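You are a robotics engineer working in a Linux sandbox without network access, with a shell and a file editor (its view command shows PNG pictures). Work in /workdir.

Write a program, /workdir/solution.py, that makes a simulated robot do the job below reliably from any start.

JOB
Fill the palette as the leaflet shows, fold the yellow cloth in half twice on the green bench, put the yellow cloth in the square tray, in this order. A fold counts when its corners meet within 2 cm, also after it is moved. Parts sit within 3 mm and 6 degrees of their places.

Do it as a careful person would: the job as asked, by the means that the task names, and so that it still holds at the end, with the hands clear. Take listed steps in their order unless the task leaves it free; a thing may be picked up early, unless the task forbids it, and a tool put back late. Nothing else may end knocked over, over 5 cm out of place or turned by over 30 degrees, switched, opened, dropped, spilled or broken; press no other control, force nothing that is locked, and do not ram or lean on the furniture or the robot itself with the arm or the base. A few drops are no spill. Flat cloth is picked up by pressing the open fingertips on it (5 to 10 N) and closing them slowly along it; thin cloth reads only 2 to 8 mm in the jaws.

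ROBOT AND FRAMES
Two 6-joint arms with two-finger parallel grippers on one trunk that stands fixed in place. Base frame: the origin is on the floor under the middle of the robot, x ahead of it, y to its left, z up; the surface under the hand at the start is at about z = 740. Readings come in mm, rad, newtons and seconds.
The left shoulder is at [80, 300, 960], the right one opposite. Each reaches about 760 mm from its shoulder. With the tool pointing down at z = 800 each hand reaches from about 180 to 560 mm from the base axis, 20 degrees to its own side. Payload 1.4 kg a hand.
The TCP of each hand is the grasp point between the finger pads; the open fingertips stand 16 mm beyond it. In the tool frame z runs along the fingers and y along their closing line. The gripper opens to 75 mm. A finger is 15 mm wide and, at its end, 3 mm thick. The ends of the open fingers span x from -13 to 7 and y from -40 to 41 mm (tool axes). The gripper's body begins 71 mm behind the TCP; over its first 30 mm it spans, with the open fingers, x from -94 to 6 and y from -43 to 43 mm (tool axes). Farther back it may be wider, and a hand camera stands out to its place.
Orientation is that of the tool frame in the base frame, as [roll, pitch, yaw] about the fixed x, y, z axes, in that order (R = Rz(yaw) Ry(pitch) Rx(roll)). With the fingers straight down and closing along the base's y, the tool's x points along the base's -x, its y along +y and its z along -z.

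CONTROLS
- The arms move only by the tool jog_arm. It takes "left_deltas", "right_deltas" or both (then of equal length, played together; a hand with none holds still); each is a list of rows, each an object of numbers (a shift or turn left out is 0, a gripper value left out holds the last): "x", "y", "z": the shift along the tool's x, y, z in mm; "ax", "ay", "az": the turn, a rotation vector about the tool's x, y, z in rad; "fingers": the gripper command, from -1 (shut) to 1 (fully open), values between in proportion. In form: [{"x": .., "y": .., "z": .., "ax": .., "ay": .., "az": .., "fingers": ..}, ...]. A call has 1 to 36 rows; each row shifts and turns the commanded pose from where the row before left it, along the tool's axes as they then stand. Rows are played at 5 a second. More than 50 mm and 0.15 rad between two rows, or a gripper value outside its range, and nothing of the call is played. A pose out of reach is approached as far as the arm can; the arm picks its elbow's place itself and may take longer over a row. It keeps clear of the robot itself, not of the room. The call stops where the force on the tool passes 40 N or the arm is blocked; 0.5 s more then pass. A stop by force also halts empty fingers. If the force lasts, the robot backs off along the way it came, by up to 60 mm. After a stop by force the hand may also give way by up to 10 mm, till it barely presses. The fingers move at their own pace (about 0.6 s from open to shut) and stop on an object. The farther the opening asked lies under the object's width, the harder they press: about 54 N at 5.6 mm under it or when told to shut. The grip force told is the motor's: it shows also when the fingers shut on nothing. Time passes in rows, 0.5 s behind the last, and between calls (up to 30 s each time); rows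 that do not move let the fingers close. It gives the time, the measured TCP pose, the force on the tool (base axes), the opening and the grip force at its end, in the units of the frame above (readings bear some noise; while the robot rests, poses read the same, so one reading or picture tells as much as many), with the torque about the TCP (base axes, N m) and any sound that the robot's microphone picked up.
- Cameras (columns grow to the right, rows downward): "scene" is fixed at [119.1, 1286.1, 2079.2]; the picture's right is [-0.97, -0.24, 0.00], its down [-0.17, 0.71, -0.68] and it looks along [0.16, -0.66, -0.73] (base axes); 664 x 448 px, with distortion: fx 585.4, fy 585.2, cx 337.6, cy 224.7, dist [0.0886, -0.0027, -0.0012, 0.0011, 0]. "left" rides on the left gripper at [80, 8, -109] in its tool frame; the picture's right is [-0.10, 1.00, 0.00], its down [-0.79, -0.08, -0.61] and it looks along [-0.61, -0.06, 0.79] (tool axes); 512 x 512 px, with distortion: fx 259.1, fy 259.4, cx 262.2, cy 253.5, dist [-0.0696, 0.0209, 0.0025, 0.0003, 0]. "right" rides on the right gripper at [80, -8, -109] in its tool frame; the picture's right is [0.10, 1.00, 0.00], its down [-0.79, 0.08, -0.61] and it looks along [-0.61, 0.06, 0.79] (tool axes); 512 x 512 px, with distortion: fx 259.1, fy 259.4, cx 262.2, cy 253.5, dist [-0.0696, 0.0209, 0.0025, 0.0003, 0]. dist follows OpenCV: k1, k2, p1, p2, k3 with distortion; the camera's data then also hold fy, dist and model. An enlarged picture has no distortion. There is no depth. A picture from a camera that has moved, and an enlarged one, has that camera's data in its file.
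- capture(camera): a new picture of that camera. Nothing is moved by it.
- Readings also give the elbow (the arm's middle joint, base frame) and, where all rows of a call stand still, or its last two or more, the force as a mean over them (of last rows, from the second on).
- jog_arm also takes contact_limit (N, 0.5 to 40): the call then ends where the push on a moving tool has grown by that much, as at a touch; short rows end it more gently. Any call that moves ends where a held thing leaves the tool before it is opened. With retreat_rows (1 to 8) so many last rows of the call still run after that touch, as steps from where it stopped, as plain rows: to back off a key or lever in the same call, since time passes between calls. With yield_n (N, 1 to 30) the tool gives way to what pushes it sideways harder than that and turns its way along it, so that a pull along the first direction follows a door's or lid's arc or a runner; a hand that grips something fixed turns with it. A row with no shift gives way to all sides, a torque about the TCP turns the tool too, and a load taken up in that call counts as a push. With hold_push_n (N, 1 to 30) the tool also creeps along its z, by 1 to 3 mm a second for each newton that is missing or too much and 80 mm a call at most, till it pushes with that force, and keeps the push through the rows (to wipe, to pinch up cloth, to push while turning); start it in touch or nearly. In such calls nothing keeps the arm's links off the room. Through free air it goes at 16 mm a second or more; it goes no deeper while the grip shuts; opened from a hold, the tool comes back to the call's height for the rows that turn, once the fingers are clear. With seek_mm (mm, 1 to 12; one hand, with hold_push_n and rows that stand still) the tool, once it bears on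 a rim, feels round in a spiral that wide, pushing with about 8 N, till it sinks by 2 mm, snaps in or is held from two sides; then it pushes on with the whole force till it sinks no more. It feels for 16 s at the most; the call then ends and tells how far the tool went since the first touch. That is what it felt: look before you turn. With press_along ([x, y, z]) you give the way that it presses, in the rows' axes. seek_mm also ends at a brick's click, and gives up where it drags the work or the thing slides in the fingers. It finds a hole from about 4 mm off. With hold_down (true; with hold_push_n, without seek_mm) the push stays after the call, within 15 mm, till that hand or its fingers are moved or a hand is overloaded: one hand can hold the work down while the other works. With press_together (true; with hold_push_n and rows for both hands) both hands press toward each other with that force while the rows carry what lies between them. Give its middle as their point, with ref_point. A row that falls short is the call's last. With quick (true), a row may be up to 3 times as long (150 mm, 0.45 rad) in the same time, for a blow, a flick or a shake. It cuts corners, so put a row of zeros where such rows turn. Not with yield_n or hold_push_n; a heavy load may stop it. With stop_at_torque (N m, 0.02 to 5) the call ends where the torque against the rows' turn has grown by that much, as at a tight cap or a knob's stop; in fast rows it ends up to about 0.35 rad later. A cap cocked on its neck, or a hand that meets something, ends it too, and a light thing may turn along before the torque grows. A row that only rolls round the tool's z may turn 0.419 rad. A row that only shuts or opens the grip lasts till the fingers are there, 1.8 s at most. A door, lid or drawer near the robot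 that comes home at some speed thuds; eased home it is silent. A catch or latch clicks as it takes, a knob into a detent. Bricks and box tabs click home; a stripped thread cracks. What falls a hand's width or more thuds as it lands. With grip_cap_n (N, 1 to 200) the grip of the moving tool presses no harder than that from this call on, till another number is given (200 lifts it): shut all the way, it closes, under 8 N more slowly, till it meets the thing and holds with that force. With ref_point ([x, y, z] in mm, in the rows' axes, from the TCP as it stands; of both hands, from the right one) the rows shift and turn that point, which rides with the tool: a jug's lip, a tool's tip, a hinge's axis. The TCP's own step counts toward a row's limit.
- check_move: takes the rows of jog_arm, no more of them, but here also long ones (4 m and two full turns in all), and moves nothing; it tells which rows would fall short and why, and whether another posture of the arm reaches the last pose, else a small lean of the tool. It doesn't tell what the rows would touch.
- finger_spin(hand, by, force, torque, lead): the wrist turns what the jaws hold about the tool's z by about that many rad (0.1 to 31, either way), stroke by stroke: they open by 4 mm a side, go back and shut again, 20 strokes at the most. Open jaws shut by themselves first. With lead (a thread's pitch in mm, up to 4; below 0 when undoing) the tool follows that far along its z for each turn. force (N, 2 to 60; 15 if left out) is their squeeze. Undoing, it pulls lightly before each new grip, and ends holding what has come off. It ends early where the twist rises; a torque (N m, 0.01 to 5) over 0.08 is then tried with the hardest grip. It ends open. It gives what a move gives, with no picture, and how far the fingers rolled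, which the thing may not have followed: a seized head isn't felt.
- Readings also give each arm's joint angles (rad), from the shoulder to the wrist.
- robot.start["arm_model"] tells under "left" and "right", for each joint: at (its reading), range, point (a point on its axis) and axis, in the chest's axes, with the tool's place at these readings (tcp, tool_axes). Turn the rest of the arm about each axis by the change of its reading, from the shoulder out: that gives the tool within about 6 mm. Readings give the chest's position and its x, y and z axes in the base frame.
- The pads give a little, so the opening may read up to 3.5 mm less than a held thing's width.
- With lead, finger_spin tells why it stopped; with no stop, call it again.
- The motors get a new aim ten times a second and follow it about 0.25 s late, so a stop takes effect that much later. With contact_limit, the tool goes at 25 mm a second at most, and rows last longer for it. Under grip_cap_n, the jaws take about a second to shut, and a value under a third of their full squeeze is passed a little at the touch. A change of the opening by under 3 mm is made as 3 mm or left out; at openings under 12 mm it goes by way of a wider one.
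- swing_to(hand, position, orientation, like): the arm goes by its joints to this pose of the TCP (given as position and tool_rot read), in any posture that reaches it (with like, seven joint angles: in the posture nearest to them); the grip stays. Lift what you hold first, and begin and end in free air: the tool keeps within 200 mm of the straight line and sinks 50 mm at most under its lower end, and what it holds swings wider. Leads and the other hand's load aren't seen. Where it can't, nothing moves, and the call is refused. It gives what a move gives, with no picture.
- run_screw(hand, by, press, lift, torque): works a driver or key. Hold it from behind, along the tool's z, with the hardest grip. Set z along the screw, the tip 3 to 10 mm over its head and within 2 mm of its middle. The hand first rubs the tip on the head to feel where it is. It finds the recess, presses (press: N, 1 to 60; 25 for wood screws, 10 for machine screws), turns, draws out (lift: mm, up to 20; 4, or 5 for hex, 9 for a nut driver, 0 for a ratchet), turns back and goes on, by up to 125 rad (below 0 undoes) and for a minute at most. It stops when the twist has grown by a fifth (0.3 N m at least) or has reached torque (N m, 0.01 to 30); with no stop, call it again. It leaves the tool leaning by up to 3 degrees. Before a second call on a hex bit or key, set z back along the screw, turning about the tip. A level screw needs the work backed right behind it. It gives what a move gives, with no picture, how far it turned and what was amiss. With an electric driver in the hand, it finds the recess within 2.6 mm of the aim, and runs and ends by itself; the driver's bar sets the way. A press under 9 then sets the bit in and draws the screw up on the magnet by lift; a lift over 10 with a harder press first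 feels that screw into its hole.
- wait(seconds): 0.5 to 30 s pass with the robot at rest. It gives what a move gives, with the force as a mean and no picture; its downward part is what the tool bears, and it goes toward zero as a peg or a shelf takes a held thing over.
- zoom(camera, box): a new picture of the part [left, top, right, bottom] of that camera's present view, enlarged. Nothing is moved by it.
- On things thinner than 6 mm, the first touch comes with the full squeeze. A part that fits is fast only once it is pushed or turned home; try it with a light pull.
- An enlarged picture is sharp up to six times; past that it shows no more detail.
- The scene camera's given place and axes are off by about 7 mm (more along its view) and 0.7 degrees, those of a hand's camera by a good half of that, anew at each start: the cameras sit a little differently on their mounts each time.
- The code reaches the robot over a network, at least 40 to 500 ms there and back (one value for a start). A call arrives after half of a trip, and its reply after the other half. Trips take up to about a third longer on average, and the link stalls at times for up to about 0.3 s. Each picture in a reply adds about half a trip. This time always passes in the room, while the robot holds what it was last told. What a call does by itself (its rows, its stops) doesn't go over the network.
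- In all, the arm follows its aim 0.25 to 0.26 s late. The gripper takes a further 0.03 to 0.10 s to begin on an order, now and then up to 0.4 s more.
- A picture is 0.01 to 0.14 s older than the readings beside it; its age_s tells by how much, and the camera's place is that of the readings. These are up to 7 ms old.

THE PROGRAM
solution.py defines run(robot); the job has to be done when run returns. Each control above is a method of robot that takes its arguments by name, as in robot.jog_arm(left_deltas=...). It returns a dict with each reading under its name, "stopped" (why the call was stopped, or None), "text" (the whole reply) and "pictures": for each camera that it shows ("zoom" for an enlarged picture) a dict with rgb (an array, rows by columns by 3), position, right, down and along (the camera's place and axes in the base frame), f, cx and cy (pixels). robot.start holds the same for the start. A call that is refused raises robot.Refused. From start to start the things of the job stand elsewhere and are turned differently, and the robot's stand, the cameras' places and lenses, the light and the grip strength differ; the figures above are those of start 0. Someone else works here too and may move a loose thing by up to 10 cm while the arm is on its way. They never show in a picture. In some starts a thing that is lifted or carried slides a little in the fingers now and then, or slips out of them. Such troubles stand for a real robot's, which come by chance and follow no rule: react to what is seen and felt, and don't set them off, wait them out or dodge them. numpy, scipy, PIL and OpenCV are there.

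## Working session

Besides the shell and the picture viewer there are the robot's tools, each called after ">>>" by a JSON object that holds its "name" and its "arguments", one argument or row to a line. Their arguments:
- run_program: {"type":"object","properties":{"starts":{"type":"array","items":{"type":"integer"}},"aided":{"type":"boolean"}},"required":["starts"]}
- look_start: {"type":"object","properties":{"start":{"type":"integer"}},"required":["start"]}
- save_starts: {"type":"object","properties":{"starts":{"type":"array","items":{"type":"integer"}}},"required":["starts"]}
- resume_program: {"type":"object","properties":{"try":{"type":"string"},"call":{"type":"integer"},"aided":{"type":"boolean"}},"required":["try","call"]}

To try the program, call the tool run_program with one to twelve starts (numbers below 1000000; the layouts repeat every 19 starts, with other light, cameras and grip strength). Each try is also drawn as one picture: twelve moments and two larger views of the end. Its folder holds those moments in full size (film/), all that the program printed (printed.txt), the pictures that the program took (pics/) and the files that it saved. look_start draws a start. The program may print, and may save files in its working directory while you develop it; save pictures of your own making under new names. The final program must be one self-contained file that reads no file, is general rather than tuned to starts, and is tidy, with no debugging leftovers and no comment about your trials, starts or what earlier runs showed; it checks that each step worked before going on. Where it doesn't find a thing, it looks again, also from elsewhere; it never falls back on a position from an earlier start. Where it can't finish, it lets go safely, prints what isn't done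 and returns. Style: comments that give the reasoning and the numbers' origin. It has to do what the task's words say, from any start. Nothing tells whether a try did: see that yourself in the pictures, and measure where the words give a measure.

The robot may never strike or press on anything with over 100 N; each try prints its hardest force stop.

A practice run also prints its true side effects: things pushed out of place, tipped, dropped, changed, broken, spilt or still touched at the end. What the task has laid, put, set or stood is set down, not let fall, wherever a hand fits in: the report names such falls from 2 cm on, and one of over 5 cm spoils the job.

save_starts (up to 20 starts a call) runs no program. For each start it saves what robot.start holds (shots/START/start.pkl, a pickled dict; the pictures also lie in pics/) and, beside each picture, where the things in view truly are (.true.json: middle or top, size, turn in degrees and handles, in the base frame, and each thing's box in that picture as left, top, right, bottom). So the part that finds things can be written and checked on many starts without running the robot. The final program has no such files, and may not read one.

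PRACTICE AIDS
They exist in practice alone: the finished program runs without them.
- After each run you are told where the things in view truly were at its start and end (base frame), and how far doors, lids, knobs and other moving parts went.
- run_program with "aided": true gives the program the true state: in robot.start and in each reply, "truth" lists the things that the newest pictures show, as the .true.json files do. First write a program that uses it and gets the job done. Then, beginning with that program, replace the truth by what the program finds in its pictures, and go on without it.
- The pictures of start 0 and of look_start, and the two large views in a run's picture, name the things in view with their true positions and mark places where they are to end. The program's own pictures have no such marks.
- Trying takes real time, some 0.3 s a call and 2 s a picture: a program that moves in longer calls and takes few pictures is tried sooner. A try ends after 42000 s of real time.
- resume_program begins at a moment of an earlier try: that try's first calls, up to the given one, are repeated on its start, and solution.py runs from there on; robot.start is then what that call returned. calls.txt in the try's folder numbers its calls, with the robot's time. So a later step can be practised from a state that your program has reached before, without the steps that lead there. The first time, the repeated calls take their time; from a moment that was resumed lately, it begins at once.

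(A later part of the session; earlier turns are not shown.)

```bash
cd /workdir; cat src/70_fold.py
```

```text
# ------------------------------------------------------------------ spreading and folding the cloth

PRESS = 7.0   # N, within the 5 to 10 that flat cloth needs
BEYOND = 6.0  # the outer finger stands on the bench this far beyond the cloth, and ploughs its rim into the jaws
ASIDE = 25.0  # an edge is held this far from its corner
TAB = 20.0    # once it is let go, the rim lies this far ahead of the fingertips
ONE_LAYER = 2.85  # a loop of one layer reads 1.6 to 2.8 mm in the jaws
PARTINGS = np.array([level(angle) for angle in np.pi / 2 + 0.15 * np.arange(-8, 9)])
# More lean toward the other hand, and lean away from the robot.
EASINGS = sorted(((lean, out) for lean in np.arange(-5, 8) / 10 for out in np.arange(10) / 10), key=lambda easing: abs(easing[0]) + easing[1])


def extents(arm, T):
    """How far a hand, its wrist and its shoulder reach toward the other arm's side, for each of the PARTINGS."""
    wrist = apply(arm.read_of(T), -WRIST_TO_TCP)
    along = arm.side * np.vstack([apply(T, hand_points(42)), wrist, arm.base]) @ PARTINGS.T
    along[-2:] -= 75  # with a gap of 35 mm, the wrists stay 10 mm farther apart than the robot demands
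    return -along.min(0)


class Hold:
    """Where the fingertips are to stand at an end of the cloth, and along which heading the jaws close there."""

    def __init__(self, end, turn):
        """At a flat corner they plough the edge that leaves its diagonal at `turn`; anything else they take from both sides."""
        self.end, self.lean = end, 0.0
        if end.flat:
            self.opening, self.aside, self.across = 36.0, ASIDE, heading(end.inward) - turn
            self.tips = end.point + level(heading(end.inward) + turn) * ASIDE + level(self.across) * (self.opening / 2 - BEYOND)
        else:
            self.opening, self.aside, self.across = 44.0, 13.0, heading(end.inward) + np.pi / 2
            self.tips = end.point + end.inward * self.aside

    def moved_by(self, view):
        """How far from its place a picture from close by shows the end; None if it isn't there."""
        end = self.end
        last = outermost(view, end.point + UP * end.height, -end.inward, 32)
        if last is not None and not end.flat:
            places = yellow_near(view, last, 36) - last
            aside = places[places @ end.inward < 17] @ level(self.across)
            last = last + level(self.across) * (aside.min() + aside.max()) / 2
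            self.opening = np.clip(np.ptp(aside) + 14, 34, 56)
        return None if last is None else at_height(last - end.point, 0)


def pitched(T, way, angle):
    """A pose turned about its fingertips, so that the hand leans toward a level direction."""
    return on_tips(tips_of(T), rot(np.cross(UP, way) * angle) @ T[:3, :3])


class Folder:
    """Spreads the cloth between palette and tray, folds it twice and lays it in the tray."""

    def __init__(self, rig, palette):
        self.rig, self.palette = rig, palette
        self.bench = self.tray = self.tray_home = self.cloth = None
        self.place = None  # the middle of the spread cloth
        self.line = None   # the y midway between the hands that hold it
        self.holds = {}
        self.spoilt = []   # places where the jaws caught more than one layer

    # ---- making room

    def make_room(self):
        """Chooses where the cloth is to lie, and slides the tray to the right of that place."""
        for _ in range(3):
            bench = self.bench = survey(self.rig, self.palette)
            self.tray = find_tray(bench.views)
            self.tray_home = self.tray if self.tray_home is None else self.tray_home
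            points = bench.grid.points(BENCH)
            x = max(bench.near + 35, 285) + SIDE / 2
            off_tray = np.abs(apply(inverse(self.tray), points)[..., :2]).max(2) > TRAY_HALF + 25
            things = bench.palette | bench.large | ndimage.binary_opening(bench.wood & off_tray & (bench.to_cloth > 12), iterations=4)
            beside = points[things & (abs(points[..., 0] - x) < SIDE / 2 + 10) & (points[..., 1] > 0) & (points[..., 0] > bench.near + 15)]
            # The tray's middle stays 50 mm from the bench's end, which pictures show up to 15 mm too far out.
            last, apart = bench.right_end + 65, TRAY_HALF + 75 + SIDE / 2
            y = min(beside[:, 1].min(initial=400) - SIDE / 2 - 25, np.clip(last + apart, 15, 50))
            self.place = np.array([x, y, BENCH])
            goal = pose([x - 68, max(last, min(y - apart, self.tray[1, 3])), TRAY_FLOOR])
            note('room', self.place, 'tray', self.tray[:3, 3], round(heading(self.tray[:3, 0]), 2), 'goal', goal[:3, 3], 'true', TRUTH['square tray']['centre'], 'end', round(bench.right_end))
            if norm(goal[:3, 3] - self.tray[:3, 3]) < 20 and abs(heading(self.tray[:3, 0])) < 0.12:
                return
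            slide_tray(self.rig, bench, self.tray, goal)
        raise Disturbed("the tray doesn't make way")

    # ---- taking hold

    def ways_to(self, arm, hold):
        """The poses, each with its cost, in which the fingers come down on a hold beside the palette and the tray."""
        ways = []
        for turn in (0, 0.2, -0.2) if hold.end.flat else (0, 0.3, -0.3, 0.6, -0.6, 0.9, -0.9):
            for cost, T in stances(self.bench, arm, hold.tips, hold.across + turn):
                fingers = apply(T, finger_points(hold.opening))
                on_palette = within(*apply(inverse(self.palette), fingers).T[:2], np.add(PALETTE_HALF, 3))
                on_wall = abs(np.abs(apply(inverse(self.tray), fingers)[:, :2]).max(1) - TRAY_HALF + 3) < 8
                if not (on_palette | on_wall).any():
                    ways.append((cost + 0.9 * abs(turn), T))
        return ways

    def grips_for(self, holds):
        """The cheapest stances ({arm: pose}) for two holds ({arm: Hold}) that leave a gap between the hands, or None."""
        costs, poses = [], []
        for arm, hold in holds.items():
            # Each hand has to face the other's hold, or the edge between them twists.
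            line = unit(holds[self.rig.other(arm)].tips - hold.tips)
            ways = [(cost, T) for cost, T in self.ways_to(arm, hold) if level(yaw_of(T)) @ line > -0.2]
            costs.append([cost for cost, _ in ways])
            poses.append([T for _, T in ways])
        if not all(poses):
            return None
        reach = [np.array([extents(arm, T) for T in each]) for arm, each in zip(holds, poses)]
        cost = np.add.outer(*costs)
        cost[(reach[0][:, None] + reach[1][None]).min(2) > -35] = np.inf
        best = np.unravel_index(cost.argmin(), cost.shape)
        return {arm: each[index] for arm, each, index in zip(holds, poses, best)} if cost[best] < np.inf else None

    def pairs(self):
        """Pairs of ends, the likeliest neighbouring corners first: (holds, 1 if the cloth lies on the robot's side of them, else -1)."""
        cloth, pairs = self.cloth, []
        ends = cloth.ends()
        for left, right in ((a, b) for a in ends for b in ends if a.point[1] > b.point[1] + 60):
            line = right.point - left.point
            beyond = np.mean((cloth.points - left.point) @ np.cross(UP, line) > 0)
            # Neighbours are at most a side apart, and have most of the cloth on one side of their line.
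            cost = 3.5 * max(0, min(beyond, 1 - beyond) - 0.2) + 4 * (norm(line) > SIDE + 25) - norm(line) / 180
            # Near ends that are too close together are mostly the ends of folds; the far ones were held before.
            cost += 1.2 * max(0, abs(heading(line) + np.pi / 2) - 0.4) + 2.2 * (beyond > 0.5 and norm(line) < SIDE - 28)
            cost += sum(1.5 * any(norm(end.point - point) < 40 for point in self.spoilt) - end.merit for end in (left, right))
            way = 1 if beyond < 0.5 else -1
            pairs.append((cost, {self.rig.left: Hold(left, way * np.pi / 4), self.rig.right: Hold(right, -way * np.pi / 4)}, way))
        return [pair[1:] for pair in sorted(pairs, key=lambda pair: pair[0])]

    def catch(self, arm, T, hold):
        """Pinches an end of the cloth, after a close look at it, till the jaws hold it."""
        rig = self.rig
        for attempt in range(3):
            rig.move(arm, above(arm, BENCH + 40, T), opening=hold.opening)
            moved = hold.moved_by(rig.look(arm, hold.end.point, 140))
            note('  sight', arm.name, hold.end.flat, hold.end.point, moved, 'true', min(own() - hold.end.point, key=norm), 'log', len(LOG) - 1)
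            if moved is None:
                raise Disturbed("the cloth isn't where it was")
            T, hold.end.point = shifted(T, moved), hold.end.point + moved
            pinch(rig, {arm: T}, hold.opening, PRESS)
            slid, w0 = tips_of(arm.pose) - tips_of(T), arm.width
            rig.play({arm: [above(arm, BENCH + 22, arm.pose)]}, step=10)
            note('  pinch', arm.name, 'slid', slid, 'w', w0, arm.width, 'lean', round(np.arccos(-T[2, 2]), 2), 'yaw', round(yaw_of(T) / DEG), 'held', min(apply(inverse(arm.pose), own()), key=norm))
            if arm.width > ONE_LAYER and hold.end.flat and self.cloth.area > 0.5 * SIDE ** 2 and len(self.spoilt) < 2:
                self.spoilt.append(hold.end.point)
                raise Disturbed("the jaws caught a fold, not a corner")
            if arm.width > 1.2:
                hold.lean = np.arcsin(T[:3, 2] @ level(yaw_of(T)))
                self.holds[arm] = hold
                return
            rig.fingers([arm], 30, 2)
            rig.move(arm, above(arm, BENCH + 40, arm.pose), step=15)
            T, hold.opening = shifted(T, (level(hold.across) if hold.end.flat else hold.end.inward) * 3), hold.opening + 6
        raise Disturbed("the jaws don't catch the cloth")

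    def take(self, grips, holds):
        """Brings the hands in from their own sides, and takes both holds, the doubtful one first."""
        wide = {arm: arm.within_reach(shifted(T, [0, arm.side * 50, 110])) for arm, T in grips.items()}
        self.rig.move_both({arm: [above(arm), wide[arm], above(arm, BENCH + 70, T)] for arm, T in grips.items()}, opening=40)
        self.holds = {}
        for arm in sorted(grips, key=lambda arm: holds[arm].end.flat):
            self.catch(arm, grips[arm], holds[arm])

    def let_go(self, arms, opening=30):
        self.rig.fingers(arms, opening, 2)
        self.rig.move_both({arm: [above(arm, tips_of(arm.pose)[2] + 45, arm.pose)] for arm in arms}, step=20)

    def put_down(self):
        """After a mishap: lowers what the hands still hold onto the middle of the bench, and lets go of it."""
        rig = self.rig
        holding = [arm for arm in rig.arms if arm.opening == 0 and arm.width > 0.3 and tips_of(arm.pose)[2] > BENCH + 60]
        if holding:
            half = np.clip(self.span() / 2, 90, 120) if len(holding) == 2 else 0
            if len(holding) == 1:
                idle = rig.other(holding[0])
                rig.move(idle, above(idle), parked(idle), opening=40)
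            rig.play({arm: [leaning(arm, self.place + [x, arm.side * half, up], -arm.side * (np.pi / 2 if half else 0), 0.03)
                            for x, up in ((-100, 240), (60, 25))] for arm in holding}, step=30)
        self.let_go(rig.arms)

    def span(self):
        return norm(tips_of(self.rig.left.pose) - tips_of(self.rig.right.pose))

    def holding(self, arm, tips, along=0.0):
        """A hand's pose with the cloth between it and the other one; the held edge is square to the heading `along`."""
        for more, out in EASINGS:
            T = on_tips(tips, rot_y(-out) @ hand_down(along - arm.side * np.pi / 2, max(self.holds[arm].lean, 0.1) + more))
            if self.bench.allows(arm, T, BENCH + 38, 0.05, 0) and extents(arm, T)[len(PARTINGS) // 2] + arm.side * self.line < -17:
                return T
        raise Disturbed("the cloth's place is out of reach")

    def carry(self, half, *stations, step=25, **options):
        """Both hands go through stations (x, height over the bench), `half` to each side of the line."""
        self.rig.move_both({arm: [self.holding(arm, np.array([x, self.line + arm.side * half, BENCH + up])) for x, up in stations]
                            for arm in self.rig.arms}, step=step, loaded=True, **options)
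        if min(arm.width for arm in self.rig.arms) < 0.3:
            raise Disturbed("the cloth slipped out of a hand")

    def hang(self, x, half=None):
        """Lifts the cloth clear of the bench and, unless `half` is given, draws it taut; gives half the distance between the hands."""
        rig, known = self.rig, half
        self.line = self.place[1] - sum(arm.side * hold.aside for arm, hold in self.holds.items()) / 2
        half, middle = known or np.clip(self.span() / 2 - 8, 80, 110), np.mean([tips_of(arm.pose) for arm in rig.arms], axis=0)
        rig.move_both({arm: [above(arm, BENCH + 70, arm.pose)] for arm in rig.arms}, step=25)
        self.carry(half, (np.clip(middle[0], 340, 430), 190), (x, SIDE + 5), step=35)
        # The joints give about 1.5 mm a newton, so hands that stay 5 mm behind pull with some 3 N.
        while not known and half - self.span() / 2 < 5.5 and half < 150:
            half += 13
            self.carry(half, (x, SIDE + 5))
        report('  hang'); note('  half', round(self.span() / 2))
        return known or self.span() / 2

    # ---- spreading

    def lay_out(self, half, way):
        """Swings the hanging cloth down away from the robot (way 1) or toward it, so that its hem trails out flat."""
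        def at(along):
            return self.place[0] + way * (along - SIDE / 2)

        self.carry(half, (at(-30), 310), step=35)
        self.rig.wait(0.5)
        self.carry(half, (at(60), 275), (at(190), 150), (at(250), 65), step=45, quick=True)
        self.carry(half, (at(290), 20), step=30)
        report('  laid')
        self.spoilt = []
        self.let_go(self.rig.arms)

    # ---- the first fold

    def near_edge(self):
        """The holds for the first fold, if the cloth lies open with two neighbouring corners toward the robot; else None."""
        frame = self.cloth.frame()
        left, right = (self.cloth.corner_near(point, 45) for point in (frame[3], frame[0]))
        if self.cloth.area < 0.72 * SIDE ** 2 or not (left and right):
            return None
        line = right.point - left.point
        if max(left.doubt, right.doubt) > 3 or not -20 < norm(line) - SIDE < 20:
            return None
        if any(norm(corner.point - point) < 40 for corner in (left, right) for point in self.spoilt):
            return None
        return {arm: Hold(End(corner.point, level(heading(line) + turn), 1, True, corner.height), -arm.side * np.pi / 4)
                for arm, corner, turn in zip(self.rig.arms, (left, right), (np.pi / 4, 3 * np.pi / 4))}

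    def sight_hem(self, guesses, reach):
        """Each hand's picture of the hem's corner on its side, with that corner; None if one isn't there."""
        seen = {}
        for arm, guess in guesses.items():
            view = self.rig.look(arm, guess, 170)
            seen[arm] = view, outermost(view, guess, unit([-1, arm.side, 0]), reach)
        return None if any(corner is None for _, corner in seen.values()) else seen

    def lay_hem(self, half):
        """Lays the lower half of the hanging cloth away from the robot, and comes back over it; gives the hem's corners or None."""
        arms, hem = self.rig.arms, self.place[0] - SIDE / 2 + 8
        # On the way back the upper half stays taut: lying on the lower one, it would drag that along.
        self.carry(half, (hem + 30, 262), (hem + 155, 140), (hem + 205, 100), (hem + 175, 112), (hem + 135, 110), step=24)
        report('  back')
        first = self.sight_hem({arm: np.array([hem - 8, self.place[1] + arm.side * SIDE / 2, BENCH]) for arm in arms}, 60)
        if first is None:
            note('  no hem'); return None
        hem = np.mean([corner[0] for _, corner in first.values()])
        self.carry(half, (hem + 100, 94), (hem + 66, 68), step=20)
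        second = self.sight_hem({arm: corner for arm, (_, corner) in first.items()}, 32)
        if second is None:
            note('  no hem 2'); return None
        corners = {arm: crossing([first[arm], second[arm]])[0] for arm in arms}
        report('  near'); DEV_HEM(corners)
        line = corners[arms[0]] - corners[arms[1]]
        return corners if abs(norm(line) - SIDE) < 16 and max(corner[2] for corner in corners.values()) < BENCH + 25 else None

    def fold_once(self):
        """Hangs the cloth from its near edge, lays the lower half on the bench and the upper half onto it; tells whether it could."""
        rig, hem = self.rig, self.place[0] - SIDE / 2 + 8
        wavy = max(0, SIDE - norm(self.holds[rig.left].end.point - self.holds[rig.right].end.point))
        half = self.hang(hem + 10, (self.span() + wavy) / 2 + 2)
        for _ in range(3):
            corners = self.lay_hem(half)
            if corners:
                break
            self.carry(half, (hem + 130, 200), (hem + 10, SIDE + 20), (hem + 10, SIDE + 5), step=35)
            rig.wait(1.0)
        else:
            self.lay_out(half, -1)
            return False

        def over(corners, ahead, up):
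            along = heading(corners[rig.left] - corners[rig.right]) - np.pi / 2
            middle = at_height(sum(corners.values()) / 2, BENCH + up) + level(along) * ahead
            apart = min(half, norm(corners[rig.left] - corners[rig.right]) / 2 - ASIDE + 3)
            return {arm: self.holding(arm, middle + level(along + np.pi / 2) * arm.side * apart, along) for arm in rig.arms}

        rig.move_both({arm: [T] for arm, T in over(corners, TAB + 18, 32).items()}, step=14)
        last = self.sight_hem(corners, 26)
        corners = {arm: corner for arm, (_, corner) in last.items()} if last else corners
        report('  close'); DEV_HEM(corners)
        goals = over(corners, TAB, 14)
        rig.move_both({arm: [T] for arm, T in goals.items()}, step=10)
        rig.settle(goals, 2, 2)
        report('  over'); note('   tips', [tips_of(arm.pose) for arm in goals])
        self.let_go(rig.arms)
        return True

    # ---- the second fold, and the tray

    def sideways(self, arm, tips, way, pitch=0.0, lean=0.0):
        """A hand's pose with the jaws closing along `way`, and pitched toward it. Off the bench, the reach may add to the pitch."""
        for more, out in EASINGS:
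            if more == 0 or (more > 0 and tips[2] > BENCH + 10):
                T = pitched(on_tips(tips, hand_down(heading(way) - np.pi / 2, lean + out)), way, pitch + arm.side * more)
                if self.bench.allows(arm, T, BENCH + 30, 0.05, 40):
                    return T
        raise Disturbed("a point is out of reach")

    def plough(self, arm, corner, along, way, opening, least, lean=0.0):
        """Takes all layers at the cloth's right edge, `along` it from a corner; `way` points into the cloth.

        The jaws have to read `least` mm. Gives the corner and the point of the rim as they lay.
        """
        rig = self.rig
        for _ in range(3):
            T = self.sideways(arm, corner + along + way * (opening / 2 - BEYOND), way, 0, lean)
            rig.move(arm, above(arm, BENCH + 45, T), opening=opening)
            view = rig.look(arm, corner + along, 200); c0 = corner
            if norm(along) > 0:
                corner = outermost(view, corner, -unit(way + unit(along)), 36)
            rim = None if corner is None else outermost(view, corner + along, -way, 32, 8)
            if rim is None:
                raise Disturbed("the cloth isn't where it was")
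            corner = at_height(corner, BENCH)
            rim = corner + along + way * ((rim - corner - along) @ way)
            note('  rim', arm.name, 'corner', corner, corner - c0, 'rim', rim, 'log', len(LOG) - 1); before = own()
            T = self.sideways(arm, rim + way * (opening / 2 - BEYOND), way, 0, lean)
            pinch(rig, {arm: T}, opening, PRESS + 2)
            note('  PLOUGH', opening, 'slid', tips_of(arm.pose) - tips_of(T), 'w', arm.width, 'lean', round(np.arccos(-T[2, 2]), 2), (own() - before).astype(int).tolist(), 'held', apply(inverse(arm.pose), own()).astype(int).tolist())
            if arm.width > least:
                return corner, rim
            self.let_go([arm])
            opening, least = opening + 8, 0.75 * least
        raise Disturbed("the jaws don't catch the cloth")

    def fold_again(self):
        """Turns the right half of the doubled cloth over onto the left half, like a page."""
        rig, frame = self.rig, self.cloth.frame()
        left, right = rig.arms
        way = unit(frame[2] + frame[3] - frame[0] - frame[1])
        far = np.cross(way, UP)
        both = DEV_BOTH()
        waiting = self.sideways(right, frame[1] - way * 130 + UP * 110, way, 0, -0.3)
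        rig.move_both({left: [above(left), self.sideways(left, frame[0] + way * 60 + far * 26 + UP * 110, way)],
                       right: [above(right), waiting]}, opening=38)
        corner, rim = self.plough(left, frame[0], far * (26 if both else 42), way, 38, 3.3)
        rims, starts = {left: rim}, {left: at_height(tips_of(left.pose), BENCH)}
        # Pitched, the left hand makes room for the right one.
        rig.move(left, self.sideways(left, starts[left] + way * 3 + UP * 12, way, 0.1), self.sideways(left, starts[left] + way * 14 + UP * 30, way, 0.85), step=15)
        report('  lifted')
        if both:
            rims[right] = self.plough(right, frame[1], -far * 18, way, 36, 3.0, -0.3)[1]
            starts[right] = at_height(tips_of(right.pose), BENCH)
            rig.move(right, self.sideways(right, starts[right] + way * 10 + UP * 28, way, -0.1, -0.3), step=15)
        length = (frame[3] - corner) @ way
        ends = {arm: rims[arm] + way * (length - 22) + far * ((starts[arm] - rims[arm]) @ far) for arm in rims}

        def over(share, up, shift=0.0):
            turns = {left: (0.85, 0.0), right: (-0.3 - 0.1 * share, 0.3 * share - 0.2)}
            return {arm: self.sideways(arm, starts[arm] + share * (ends[arm] - starts[arm]) + UP * up + shift, way, *turns[arm]) for arm in rims}

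        def go(*stations, step=22):
            rig.move_both({arm: [over(*station)[arm] for station in stations] for arm in rims}, step=step)
            if min(arm.width for arm in rims) < 1:
                raise Disturbed("the cloth slipped out of a hand")

        # The arc is some 20 mm lower than a circle, which is what the round of the fold takes up.
        go((0.12, 62), (0.3, 95), (0.5, 105))
        report('  top'); scene_at(rig, self.place + [-60, 0, 40], 420)
        go((0.72, 98), (0.87, 70), (0.94, 44))
        guess = corner + way * length
        seen = outermost(rig.look(left, guess, 200), guess, unit(way - far), 36)
        shift = 0.0 if seen is None else at_height(seen - guess, 0)
        report('  close'); note('   lower', guess, 'shift', shift, 'log', len(LOG) - 1)
        go((1, 18, shift), step=10)
        rig.settle(over(1, 18, shift), 2, 2)
        report('  over'); note('   tips', [tips_of(arm.pose) for arm in rims]); scene_at(rig, self.place + [-60, 70, 10], 330); rig.look(left, guess, 200)
        # The hands draw back along their fingers, which unrolls the loop that they held.
        for arm in list(rims)[::-1]:
            rig.fingers([arm], 20, 2)
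            rig.move(arm, shifted(arm.pose, UP * 8 - arm.pose[:3, 2] * 40), step=12)
            report('  free')
        rig.move_both({arm: [above(arm, BENCH + 100, shifted(arm.pose, way * arm.side * 50))] for arm in rims})

    def put_in_tray(self):
        """Takes the folded cloth by its last fold, where no corner is, and draws it over the tray's wall."""
        rig, arm, frame = self.rig, self.rig.right, self.cloth.frame()
        way, across = unit(frame[2] + frame[3] - frame[0] - frame[1]), self.tray[:3, 1]
        rig.move_both({rig.left: [above(rig.left), parked(rig.left)], arm: [above(arm), self.sideways(arm, (frame[0] + frame[1]) / 2 + UP * 110, way)]})
        self.plough(arm, (frame[0] + frame[1]) / 2, np.zeros(3), way, 44, 5.0)
        start = at_height(tips_of(arm.pose), BENCH)
        rig.move(arm, self.sideways(arm, start - way * 10 + UP * 35, way), step=15)
        report('  lifted'); scene_at(rig, start, 380)
        stations = [(TRAY_HALF + 40, 50), (TRAY_HALF - 20, 55), (-35, 45), (-58, 15)]
        rig.move(arm, *[self.sideways(arm, self.tray[:3, 3] + across * along + UP * up, across) for along, up in stations[:2]], step=22)
        report('  wall')
        rig.move(arm, *[self.sideways(arm, self.tray[:3, 3] + across * along + UP * up, across) for along, up in stations[2:]], step=16)
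        report('  laid'); note('   tips', tips_of(arm.pose), 'tray', self.tray[:3, 3], TRUTH['square tray']['centre'], 'w', arm.width)
        self.let_go([arm], 26)
```

```bash
cd /workdir; cat src/35_bench.py src/60_clothsee.py src/50_tray.py
```

```text
# ------------------------------------------------------------------ the bench

# Under white light the bench has a hue of 85 to 110 degrees and a saturation near 0.18; board
# and tray have 30 to 35 and 0.4 to 0.55, the cloth 37 to 50 (60 in a glare) and 0.6 or more.
TIPS = np.array([1.0, 0.0, 16.0])  # the middle of the fingertips' ends, in tool axes


def hue_and_saturation(colour):
    hsv = cv2.cvtColor(np.asarray(colour, np.float32).reshape(-1, 1, 3), cv2.COLOR_RGB2HSV).reshape(np.shape(colour))
    return hsv[..., 0], hsv[..., 1]


def materials(view):
    """Masks of the bench's green, of wood and of the cloth's yellow."""
    hue, saturation = hue_and_saturation(blur(view.colour, 0.7))
    clear = view.clear_of_hand()
    green = (hue > 62) & (hue < 135) & (saturation > 0.085) & (saturation < 0.32)
    yellow = (hue < 64) & (saturation > np.interp(hue, [33, 38, 50], [1.0, 0.55, 0.38]))
    wood = (hue > 27) & (hue < 42) & (saturation > 0.25) & (saturation < 0.66) & ~yellow
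    return green & clear, wood & clear, yellow & clear


def depth_inside(mask, cell):
    """How far (mm) each cell of a mask lies from its edge."""
    return cv2.distanceTransform(mask.astype(np.uint8), cv2.DIST_L2, cv2.DIST_MASK_PRECISE) * cell


def largest_part(mask):
    labels, count = ndimage.label(mask)
    return labels == np.bincount(labels.ravel(), minlength=2)[1:].argmax() + 1


def on_tips(point, R):
    """The TCP pose that puts the fingertips at a point."""
    return pose(point - R @ TIPS, R)


def tips_of(T):
    return apply(T, TIPS)


class Bench:
    """Maps of the bench, from pictures that both hands take from high above it."""

    grid = Grid((100, -600), (860, 760), 3.0)

    def __init__(self, views, palette):
        self.views, grid = views, self.grid
        votes = np.zeros((5,) + grid.shape)
        for view in views:
            green, wood, yellow = materials(view)
            # At half a pan's height, a cell is free air if bench or board shows behind it.
            for index, (mask, height) in enumerate([(green, 0), (wood, 9), (yellow, 5), (green | wood, 14), (view.clear_of_hand(), 14)]):
                votes[index] += view.from_above(mask, grid, BENCH + height)
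        green, self.wood, yellow, free = votes[:4] > 0.5 * np.maximum(votes[4], 1)
        self.bare = ndimage.binary_opening(votes[0] > 0.5, iterations=2)
        self.cloth = largest_part(ndimage.binary_opening(yellow, iterations=2))
        self.to_cloth = depth_inside(~self.cloth, grid.cell)
        points = grid.points(PALETTE_TOP)
        local = apply(inverse(palette), points)
        self.palette = within(local[..., 0], local[..., 1], np.add(PALETTE_HALF, 4))
        x, y = points[..., 0], points[..., 1]
        self.near = np.percentile(np.where(green, x, np.inf).min(1)[green.any(1)], 30)
        self.right_end = np.percentile(np.where(green, y, np.inf).min(0)[green.any(0)], 30)
        # All else that stands there is either large, as the leaflet and the shelves are, or may be a pan.
        standing = ~free & ~self.palette & (self.to_cloth > 6)
        solid = depth_inside(depth_inside(~standing, grid.cell) < 7, grid.cell) > 40
        self.large = depth_inside(~solid, grid.cell) < 36
        self.small = standing & ~self.large & (x > self.near)
        self.far = ndimage.minimum_filter1d(np.where(self.large & (x > 450), x, x.max()).min(1), 11)

    def has_room(self, points):
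        """Whether points are clear of what stands at the back; the leaflet leans back by 0.73 mm a mm."""
        far = np.interp(points[:, 1], self.grid.low[1] + np.arange(len(self.far)) * self.grid.cell, self.far)
        return np.all(points[:, 0] < far + 0.6 * (points[:, 2] - BENCH))

    def allows(self, arm, T, floor=BENCH + 30, margin=0.05, opening=JAW):
        """Whether the arm reaches T, with the hand's body above `floor` and all of the hand in free room."""
        body = apply(T, hand_points(opening)[4:])
        return body[:, 2].min() > floor and hand_is_clear(arm, T, BENCH - 25, margin, opening) and self.has_room(body)


def survey(rig, palette):
    """Looks over the whole bench with both hands, near to far, and parks them."""
    views = []
    rig.move_both({arm: [above(arm)] for arm in rig.arms}, opening=JAW)
    for x, z, lean in ((250, 1020, 0.0), (380, 1000, 0.15), (460, 1020, 0.42)):
        rig.move_both({arm: [pose([x, y, z], hand_down(0, lean))] for arm, y in zip(rig.arms, (330, -180))})
        views += [rig.look(arm) for arm in rig.arms]
    rig.move(rig.right, parked(rig.right))
    return Bench(views, palette)


def above(arm, height=BENCH + 130, T=None):
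    """A pose, or the present one, raised till the fingertips are at a height; far out it also draws back."""
    low = arm.goal if T is None else T
    T = shifted(low, UP * max(0, height - tips_of(low)[2]))
    while arm.slack(T) < 0.02 and norm(T[:2, 3] - arm.base[:2]) > 300:
        T = shifted(T, -5 * level(heading(T[:3, 3] - arm.base)))
    return T if arm.slack(T) >= 0 else arm.within_reach(low)


def draw_back(rig):
    """Raises both hands, and takes those that are near the middle out toward their own sides."""
    rig.move_both({arm: [above(arm, BENCH + 100)] for arm in rig.arms})
    rig.move_both({arm: [above(arm, BENCH + 130, shifted(arm.goal, [0, arm.side * max(0, 200 - arm.side * arm.goal[1, 3]), 0]))] for arm in rig.arms})


def hover(rig, bench, arm, point, distance, turn=0.0):
    """Brings a hand's camera to look at a point from as steeply above as it gets; tells whether it could."""
    outward = heading(point - arm.base)
    for lean in np.arange(0, 0.9, 0.08):
        for yaw in (turn, turn + 0.9, turn - 0.9, 1.7, -1.7):
            T = camera_on(arm, hand_down(outward + yaw, lean, outward), point, distance, (0, -0.55))
            if tips_of(T)[2] > BENCH + 70 and bench.allows(arm, T, BENCH + 90, 0.08):
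                rig.move(arm, above(arm, min(tips_of(T)[2], BENCH + 100)), T)
                return True
    return False


def leaning(arm, tips, yaw, margin=0.08):
    """The fingertips at a point, the hand turned to `yaw` and leant outward no more than the reach needs."""
    for lean in np.arange(0, 1.5, 0.05):
        T = on_tips(tips, hand_down(yaw, lean, heading(tips - arm.base)))
        if arm.slack(T) > margin:
            return T
    raise Disturbed("a point is out of reach")


def yaw_of(T):
    return heading(np.cross(T[:3, 1], UP))


def stances(bench, arm, tips, across):
    """The poses with the fingertips on a point and the jaws closing along a heading, each with its cost."""
    for yaw in (across - np.pi / 2, across + np.pi / 2):
        for lean in np.arange(-0.49, 0.71, 0.07):
            T = on_tips(tips, hand_down(yaw, lean))
            if bench.allows(arm, T, BENCH + 25, 0.07) and arm.slack(shifted(T, UP * 35)) > 0.02:
                yield abs(lean) + 0.2 * abs(arm.joints(T)[5]), T


def stance(bench, arm, tips, across):
    return min(stances(bench, arm, tips, across), key=lambda each: each[0], default=(0, None))[1]


def pinch(rig, grips, opening, force):
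    """Presses the open fingertips on cloth ({arm: pose}) from close above, and shuts them slowly along it."""
    over = {arm: shifted(T, UP * 10) for arm, T in grips.items()}
    rig.move_both({arm: [T] for arm, T in over.items()}, step=20, opening=opening)
    rig.settle(over, 1.5, 3)
    rig.play({arm: [shifted(T, -UP * 2)] for arm, T in grips.items()}, step=6)
    # The soft joints take two seconds to build up the push. The jaws shut by 4 mm a row, since they mangle steps under 3 mm.
    down, building = unit(sum(T[:3, :3].T @ -UP for T in grips.values())), [opening] * 9
    for _ in range(3):
        rows = [{"fingers": finger_command(w)} for w in building + [*np.linspace(opening, 0, int(opening / 4) + 1), 0]]
        stopped = rig.send({arm: rows for arm in grips}, hold_push_n=force, press_along=[float(v) for v in down])
        # The robot takes a ridge that shifts in the jaws for a thing that it has lost, and stops.
        if "left the tool" not in (stopped or ""):
            break
        opening = max(arm.width for arm in grips)
        building = [opening] * 2
    for arm in grips:
        arm.opening, arm.aim = 0, arm.read


def draw_cloth_aside(rig, bench, height):
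    """Takes the cloth where it is widest, and draws it to a bare place away from the pans."""
    grid, points = bench.grid, bench.grid.points(BENCH)
    middle = points[np.unravel_index(depth_inside(bench.cloth, grid.cell).argmax(), grid.shape)]
    taken = depth_inside(bench.bare | (bench.to_cloth < 12), grid.cell) < 12
    # A hidden pan most likely lies under the cloth's side that is toward the palette.
    cost = 2.0 * taken + (bench.to_cloth < 35) * np.clip(0.3 + (points[..., 1] - middle[1]) / 100, 0, 1.5)
    moves = []
    for by in (length * level(angle) for length in (70, 100, 130) for angle in np.arange(0, 2 * np.pi, 0.25)):
        for arm in rig.arms:
            if norm((middle + by - arm.base)[:2]) < 540 and 270 < (middle + by)[0] < 510:
                moves.append((grid.sample(cost, points[bench.cloth] + by).mean() + norm(middle - arm.base) / 5000, arm, by))
    _, arm, by = min(moves, key=lambda move: move[0], default=(0, None, None))
    T = arm and stance(bench, arm, middle, heading(cv2.PCACompute(points[bench.cloth], None)[1][0]) + np.pi / 2)
    if T is None:
        raise Disturbed("the hand can't get at the cloth")
    note('aside', arm.name, middle, by)
    rig.move(rig.other(arm), above(rig.other(arm)), parked(rig.other(arm)))
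    rig.move(arm, above(arm), above(arm, BENCH + 90, T), opening=55)
    pinch(rig, {arm: T}, 55, 5.0)
    rig.play({arm: [leaning(arm, middle + share * by + UP * z, yaw_of(T)) for share, z in ((0, height), (1, height), (1, 12))]}, step=25)
    rig.fingers([arm], 55)
    rig.move(arm, above(arm), parked(arm))


# ------------------------------------------------------------------ seeing the cloth

SIDE = 308.0           # of the square cloth, measured on pictures of it spread out
CLOTH_TOP = BENCH + 1.5


class Tip:
    """A point of the cloth's outline in one picture, as it would lie if it were flat on the bench."""

    def __init__(self, view, one, other):
        """`one` and `other` are the outline's points on its two sides, from the tip outward."""
        lines = []
        for side in (one[3:], other[3:]):
            middle = side.mean(0)
            along = np.linalg.svd(side - middle)[2][0]
            lines.append((middle, along * np.sign(along @ (side[-1] - side[0]))))
        (a, self.first), (b, self.second) = lines
        meet = a + self.first * np.linalg.lstsq(np.column_stack([self.first, -self.second]), b - a, rcond=None)[0][0]
        self.blunt = norm(meet - one[0])
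        self.bent = max(np.std(np.cross(side - middle, along)[:, 2]) for side, (middle, along) in zip((one[3:], other[3:]), lines))
        self.point = meet if self.blunt < 3 else one[0]
        self.inward = unit(self.first + self.second)
        self.angle = np.arccos(np.clip(self.first @ self.second, -1, 1))
        self.view = view
        # A real corner that lies flat is square, straight to 0.25 mm and sharp to 1.5 mm; the end of a fold is rounder.
        self.doubt = (abs(self.angle - np.pi / 2) / (35 * DEG) + max(0, self.bent - 0.25) / 0.5 + max(0, self.blunt - 1.5) / 1.5)


def tips_in(view, reach=22):
    """The pointed parts of the cloth's outline, each judged by `reach` mm on both sides."""
    yellow = cv2.morphologyEx(materials(view)[2].astype(np.uint8), cv2.MORPH_OPEN, np.ones((2, 2), np.uint8))
    clear = cv2.erode(view.clear_of_hand().astype(np.uint8), np.ones((5, 5), np.uint8), borderValue=0)
    tips = []
    for contour in cv2.findContours(yellow, cv2.RETR_EXTERNAL, cv2.CHAIN_APPROX_NONE)[0]:
        if cv2.contourArea(contour) < 1000:
            continue
        pixels = ndimage.gaussian_filter1d(contour[:, 0].astype(float), 1.0, axis=0, mode="wrap")
        points = view.on_plane(pixels, CLOTH_TOP)
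        run = np.r_[0, np.cumsum(norm(np.diff(points, axis=0)))]
        steps = np.arange(0, run[-1], 1.0)
        free = np.interp(steps, run, sample(clear, pixels)) > 0.99
        points = np.column_stack([np.interp(steps, run, column) for column in points.T])
        sense = np.sign(np.cross(points, np.roll(points, -1, axis=0))[:, 2].sum())
        turn = 0
        for span in (reach // 3, reach):
            back, ahead = points - np.roll(points, span, axis=0), np.roll(points, -span, axis=0) - points
            turn = turn + sense * np.arctan2(np.cross(back, ahead)[:, 2], (back * ahead).sum(1)) / 2
        peaks = (turn == ndimage.maximum_filter1d(turn, reach, mode="wrap")) & (turn > 45 * DEG)
        for index in np.flatnonzero(peaks & ndimage.minimum_filter1d(free, reach + 1, mode="wrap")):
            sides = [(index + way * np.arange(reach)) % len(points) for way in (-1, 1)]
            tips.append(Tip(view, *(points[side[free[side]]] for side in sides)))
    return tips


def crossing(sightings):
    """Where the rays (view, point on the bench) meet, and by how much they miss that place."""
    across = [np.eye(3) - np.outer(ray, ray) for ray in (unit(point - view.pose[:3, 3]) for view, point in sightings)]
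    points = [point for _, point in sightings]
    lowest = 0.003 * np.outer(UP, UP)  # a lone ray ends on the bench
    meet = np.linalg.solve(sum(across) + lowest, sum(A @ point for A, point in zip(across, points)) + lowest @ points[0])
    return meet, max(norm(A @ (meet - point)) for A, point in zip(across, points))


class Corner:
    """Where the rays to some tips meet, and how doubtful it is that a real corner lies flat there."""

    def __init__(self, tips):
        self.point, self.miss = crossing([(tip.view, tip.point) for tip in tips])
        self.height = self.point[2] - CLOTH_TOP
        self.inward = unit(sum(tip.inward for tip in tips))
        lone = len({tip.view.arm for tip in tips}) == 1
        self.doubt = np.median([tip.doubt for tip in tips]) + max(0, self.height - 6) / 15 + 0.7 * lone
        self.point[2] = BENCH


class End:
    """A place to take the cloth by: a `flat` corner, or else something pointed. Its merit tells how likely a corner is in it."""

    def __init__(self, point, inward, merit, flat=False, height=0.0):
        self.point, self.inward, self.merit, self.flat, self.height = point, inward, merit, flat, max(height, 0)


class Cloth:
    """The cloth as pictures from several places show it."""

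    grid = Grid((100, -600), (800, 600), 2.0)

    def __init__(self, views):
        grid = self.grid
        yellow, other = np.zeros((2,) + grid.shape)
        for view in views:
            mask = ndimage.binary_fill_holes(materials(view)[2])
            yellow += view.from_above(mask, grid, CLOTH_TOP)
            other += view.from_above(view.clear_of_hand(4) & ~mask, grid, CLOTH_TOP)
        self.mask = ndimage.binary_fill_holes(largest_part(ndimage.binary_opening(yellow > other + 0.4, iterations=2)))
        self.points = grid.points(BENCH)[self.mask]
        self.area = len(self.points) * grid.cell ** 2
        if self.area < 4000:
            raise Disturbed("the cloth is nowhere to be seen")
        self.middle = self.points.mean(0)
        self.whole = (yellow + other)[ndimage.binary_dilation(self.mask, iterations=2)].min() > 0.3
        to_cloth = depth_inside(~self.mask, grid.cell)
        tips = sorted((tip for view in views for tip in tips_in(view) if grid.sample(to_cloth, tip.point[None])[0] < 25), key=lambda tip: tip.doubt)
        self.corners = []
        while tips:
            same = [tips.pop(0)]
            for tip in sorted(tips, key=lambda tip: norm(tip.point - same[0].point)):
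                joined = Corner(same + [tip])
                if all(tip.view is not each.view for each in same) and tip.inward @ same[0].inward > 0.6 and joined.miss < 5 and -12 < joined.height < 50:
                    same.append(tip)
                    tips.remove(tip)
            if all(norm(Corner(same).point - corner.point) > 12 for corner in self.corners):
                self.corners.append(Corner(same))

    def frame(self):
        """The corners of the smallest rectangle round the cloth: near right, far right, far left, near left."""
        box = np.array([at_height(xy, BENCH) for xy in cv2.boxPoints(cv2.minAreaRect(self.points[:, :2].astype(np.float32)))])
        return np.array(sorted(box, key=lambda corner: heading(corner - box.mean(0))))

    def lies_as(self, length, width):
        """Whether the outline fills a rectangle of about that size; the round of a fold adds some millimetres."""
        frame = self.frame()
        sides = np.sort(norm(frame[:2] - frame[1:3]))
        return np.abs(sides - [width + 5, length + 5]).max() < 25 and self.area > 0.8 * sides.prod()

    def corner_near(self, point, within):
        return min((corner for corner in self.corners if norm(corner.point - point) < within), key=lambda corner: corner.doubt, default=None)

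    def ends(self):
        """Flat corners, the narrow lobes that the corners of a heap roll up into, and what else is pointed."""
        grid, places, ends = self.grid, self.grid.points(BENCH), []
        # A disc of 30 mm radius that is moved about in the outline gets within 13 mm of a square corner.
        core = depth_inside(self.mask, grid.cell) > 30
        beyond = (depth_inside(~core, grid.cell) - 30) * self.mask
        labels, count = ndimage.label(beyond > 4)
        for cell in ndimage.maximum_position(beyond, labels, range(1, count + 1)):
            if beyond[cell] > 15 and core.any():
                point = places[cell]
                last = places[(labels == labels[cell]) & (beyond > beyond[cell] - 15)].mean(0)
                inward = unit(min(places[core], key=lambda place: norm(place - last)) - last)
                ends.append(End(last + inward * ((point - last) @ inward), inward, min(beyond[cell], 45) / 30))
        for corner in self.corners:
            wedge = corner.point + 55 * np.array([level(heading(corner.inward) + turn) for turn in (-0.5, 0, 0.5)])
            flat = corner.doubt < 2 and grid.sample(self.mask, wedge).min() > 0.5
            merit = np.interp(corner.doubt, [0.6, 2, 6], [1.5, 0.6, 0.2]) if flat else np.interp(corner.doubt, [2, 6], [0.5, 0.2])
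            rivals = [end for end in ends if norm(end.point - corner.point) < 35]
            if all(end.merit < merit for end in rivals):
                ends = [end for end in ends if end not in rivals] + [End(corner.point, corner.inward, merit, flat, corner.height)]
        return ends


def see_cloth(rig, middle):
    """Both hands look down on the cloth, on its near part and on its far part."""
    draw_back(rig)
    for _ in range(3):
        views = []
        for x in np.clip(middle[0] + np.array([-105, 10]), [255, 300], [400, 470]):
            places = {arm: np.array([x, np.clip(middle[1], -130, 130) + arm.side * 150, 1000]) for arm in rig.arms}
            rig.move_both({arm: [leaning(arm, place, 0.0)] for arm, place in places.items()}, opening=JAW)
            views += [rig.look(arm, middle, 470) for arm in rig.arms]
        cloth = Cloth(views)
        if cloth.whole and norm(cloth.middle - middle) < 110:
            break
        middle = cloth.middle
    return cloth


def yellow_near(view, point, reach):
    """The places level with a point, and within a reach of it, at which a picture shows the nearest piece of cloth."""
    grid, z = Grid(point - reach, point + reach, 0.6), max(point[2], CLOTH_TOP)
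    places = grid.points(z)
    distance = norm(places - point)
    yellow = ndimage.binary_opening(view.from_above(materials(view)[2], grid, z) > 0.5, iterations=2) & (distance < reach)
    labels, _ = ndimage.label(yellow)
    return places[yellow & (labels == labels.flat[np.where(yellow, distance, np.inf).argmin()])]


def outermost(view, point, outward, reach, band=np.inf):
    """The cloth's last point along a direction, near a point and within a band about the line through it; or None."""
    places = yellow_near(view, point, reach)
    places = places[abs((places - point) @ np.cross(UP, outward)) < band]
    if len(places) < 50:
        return None
    along = places @ outward
    last = places[along > along.max() - 0.7].mean(0)
    return last if norm(last - point) < reach - 4 else None


# ------------------------------------------------------------------ the tray

TRAY_HALF, TRAY_WALL = 110.0, 6.0
TRAY_FLOOR, TRAY_TOP = BENCH + 5, BENCH + 30


def find_tray(views):
    """The tray's pose at the height of its floor, turned by less than 45 degrees."""
    def shape(x, y):
        out = np.maximum(abs(x), abs(y)) - TRAY_HALF
        band, around = (out > -18) & (out < 0), (out >= 0) & (out < 18)
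        return band / band.sum() - around / around.sum()

    # Upright walls stand where the pictures show wood both at their foot and at their top.
    grid = Bench.grid
    wood, other = np.zeros((2,) + grid.shape)
    for view in views:
        green, wooden, _ = materials(view)
        wood += view.from_above(wooden, grid, TRAY_TOP)
        other += np.maximum(view.from_above(green, grid, BENCH), view.from_above(green, grid, TRAY_TOP))
    score, T = match_shape(np.clip(wood, 0, 1) * np.clip(1 - other, 0, 1), grid, shape, 185, np.arange(-45, 45, 1.5) * DEG)
    if score < 0.55:
        raise Disturbed("the tray is nowhere to be seen")
    return shifted(T, UP * TRAY_FLOOR)


def slide_tray(rig, bench, tray, goal):
    """Takes the tray by its right wall, and slides it along the bench to another pose: sideways first, then in or out."""
    arm = rig.right
    wall = at_height(apply(tray, [0, TRAY_WALL / 2 - TRAY_HALF, 0]), TRAY_TOP - 14)
    moves = [T @ inverse(tray) for T in (shifted(goal, [tray[0, 3] - goal[0, 3], 0, 0]), goal)]
    ways = [(cost, T) for cost, T in stances(bench, arm, wall, heading(tray[:3, 1]))
            if all(bench.allows(arm, move @ T, BENCH + 25, 0.04) for move in moves)]
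    if not ways:
        raise Disturbed("the hand can't get at the tray")
    T = min(ways, key=lambda way: way[0])[1]
    rig.move(arm, above(arm), above(arm, BENCH + 90, T), shifted(T, UP * 30), opening=26)
    rig.settle({arm: shifted(T, UP * 30)}, 2, 2)
    rig.move(arm, T, step=10)
    rig.fingers([arm], 0)
    held = 2 < arm.width < 10
    if held:
        rig.move(arm, *[move @ T for move in moves], step=15)
    rig.fingers([arm], 22)
    rig.move(arm, shifted(arm.pose, UP * 30), above(arm), step=25)
    if not held:
        raise Disturbed("the jaws didn't close on the tray")
```

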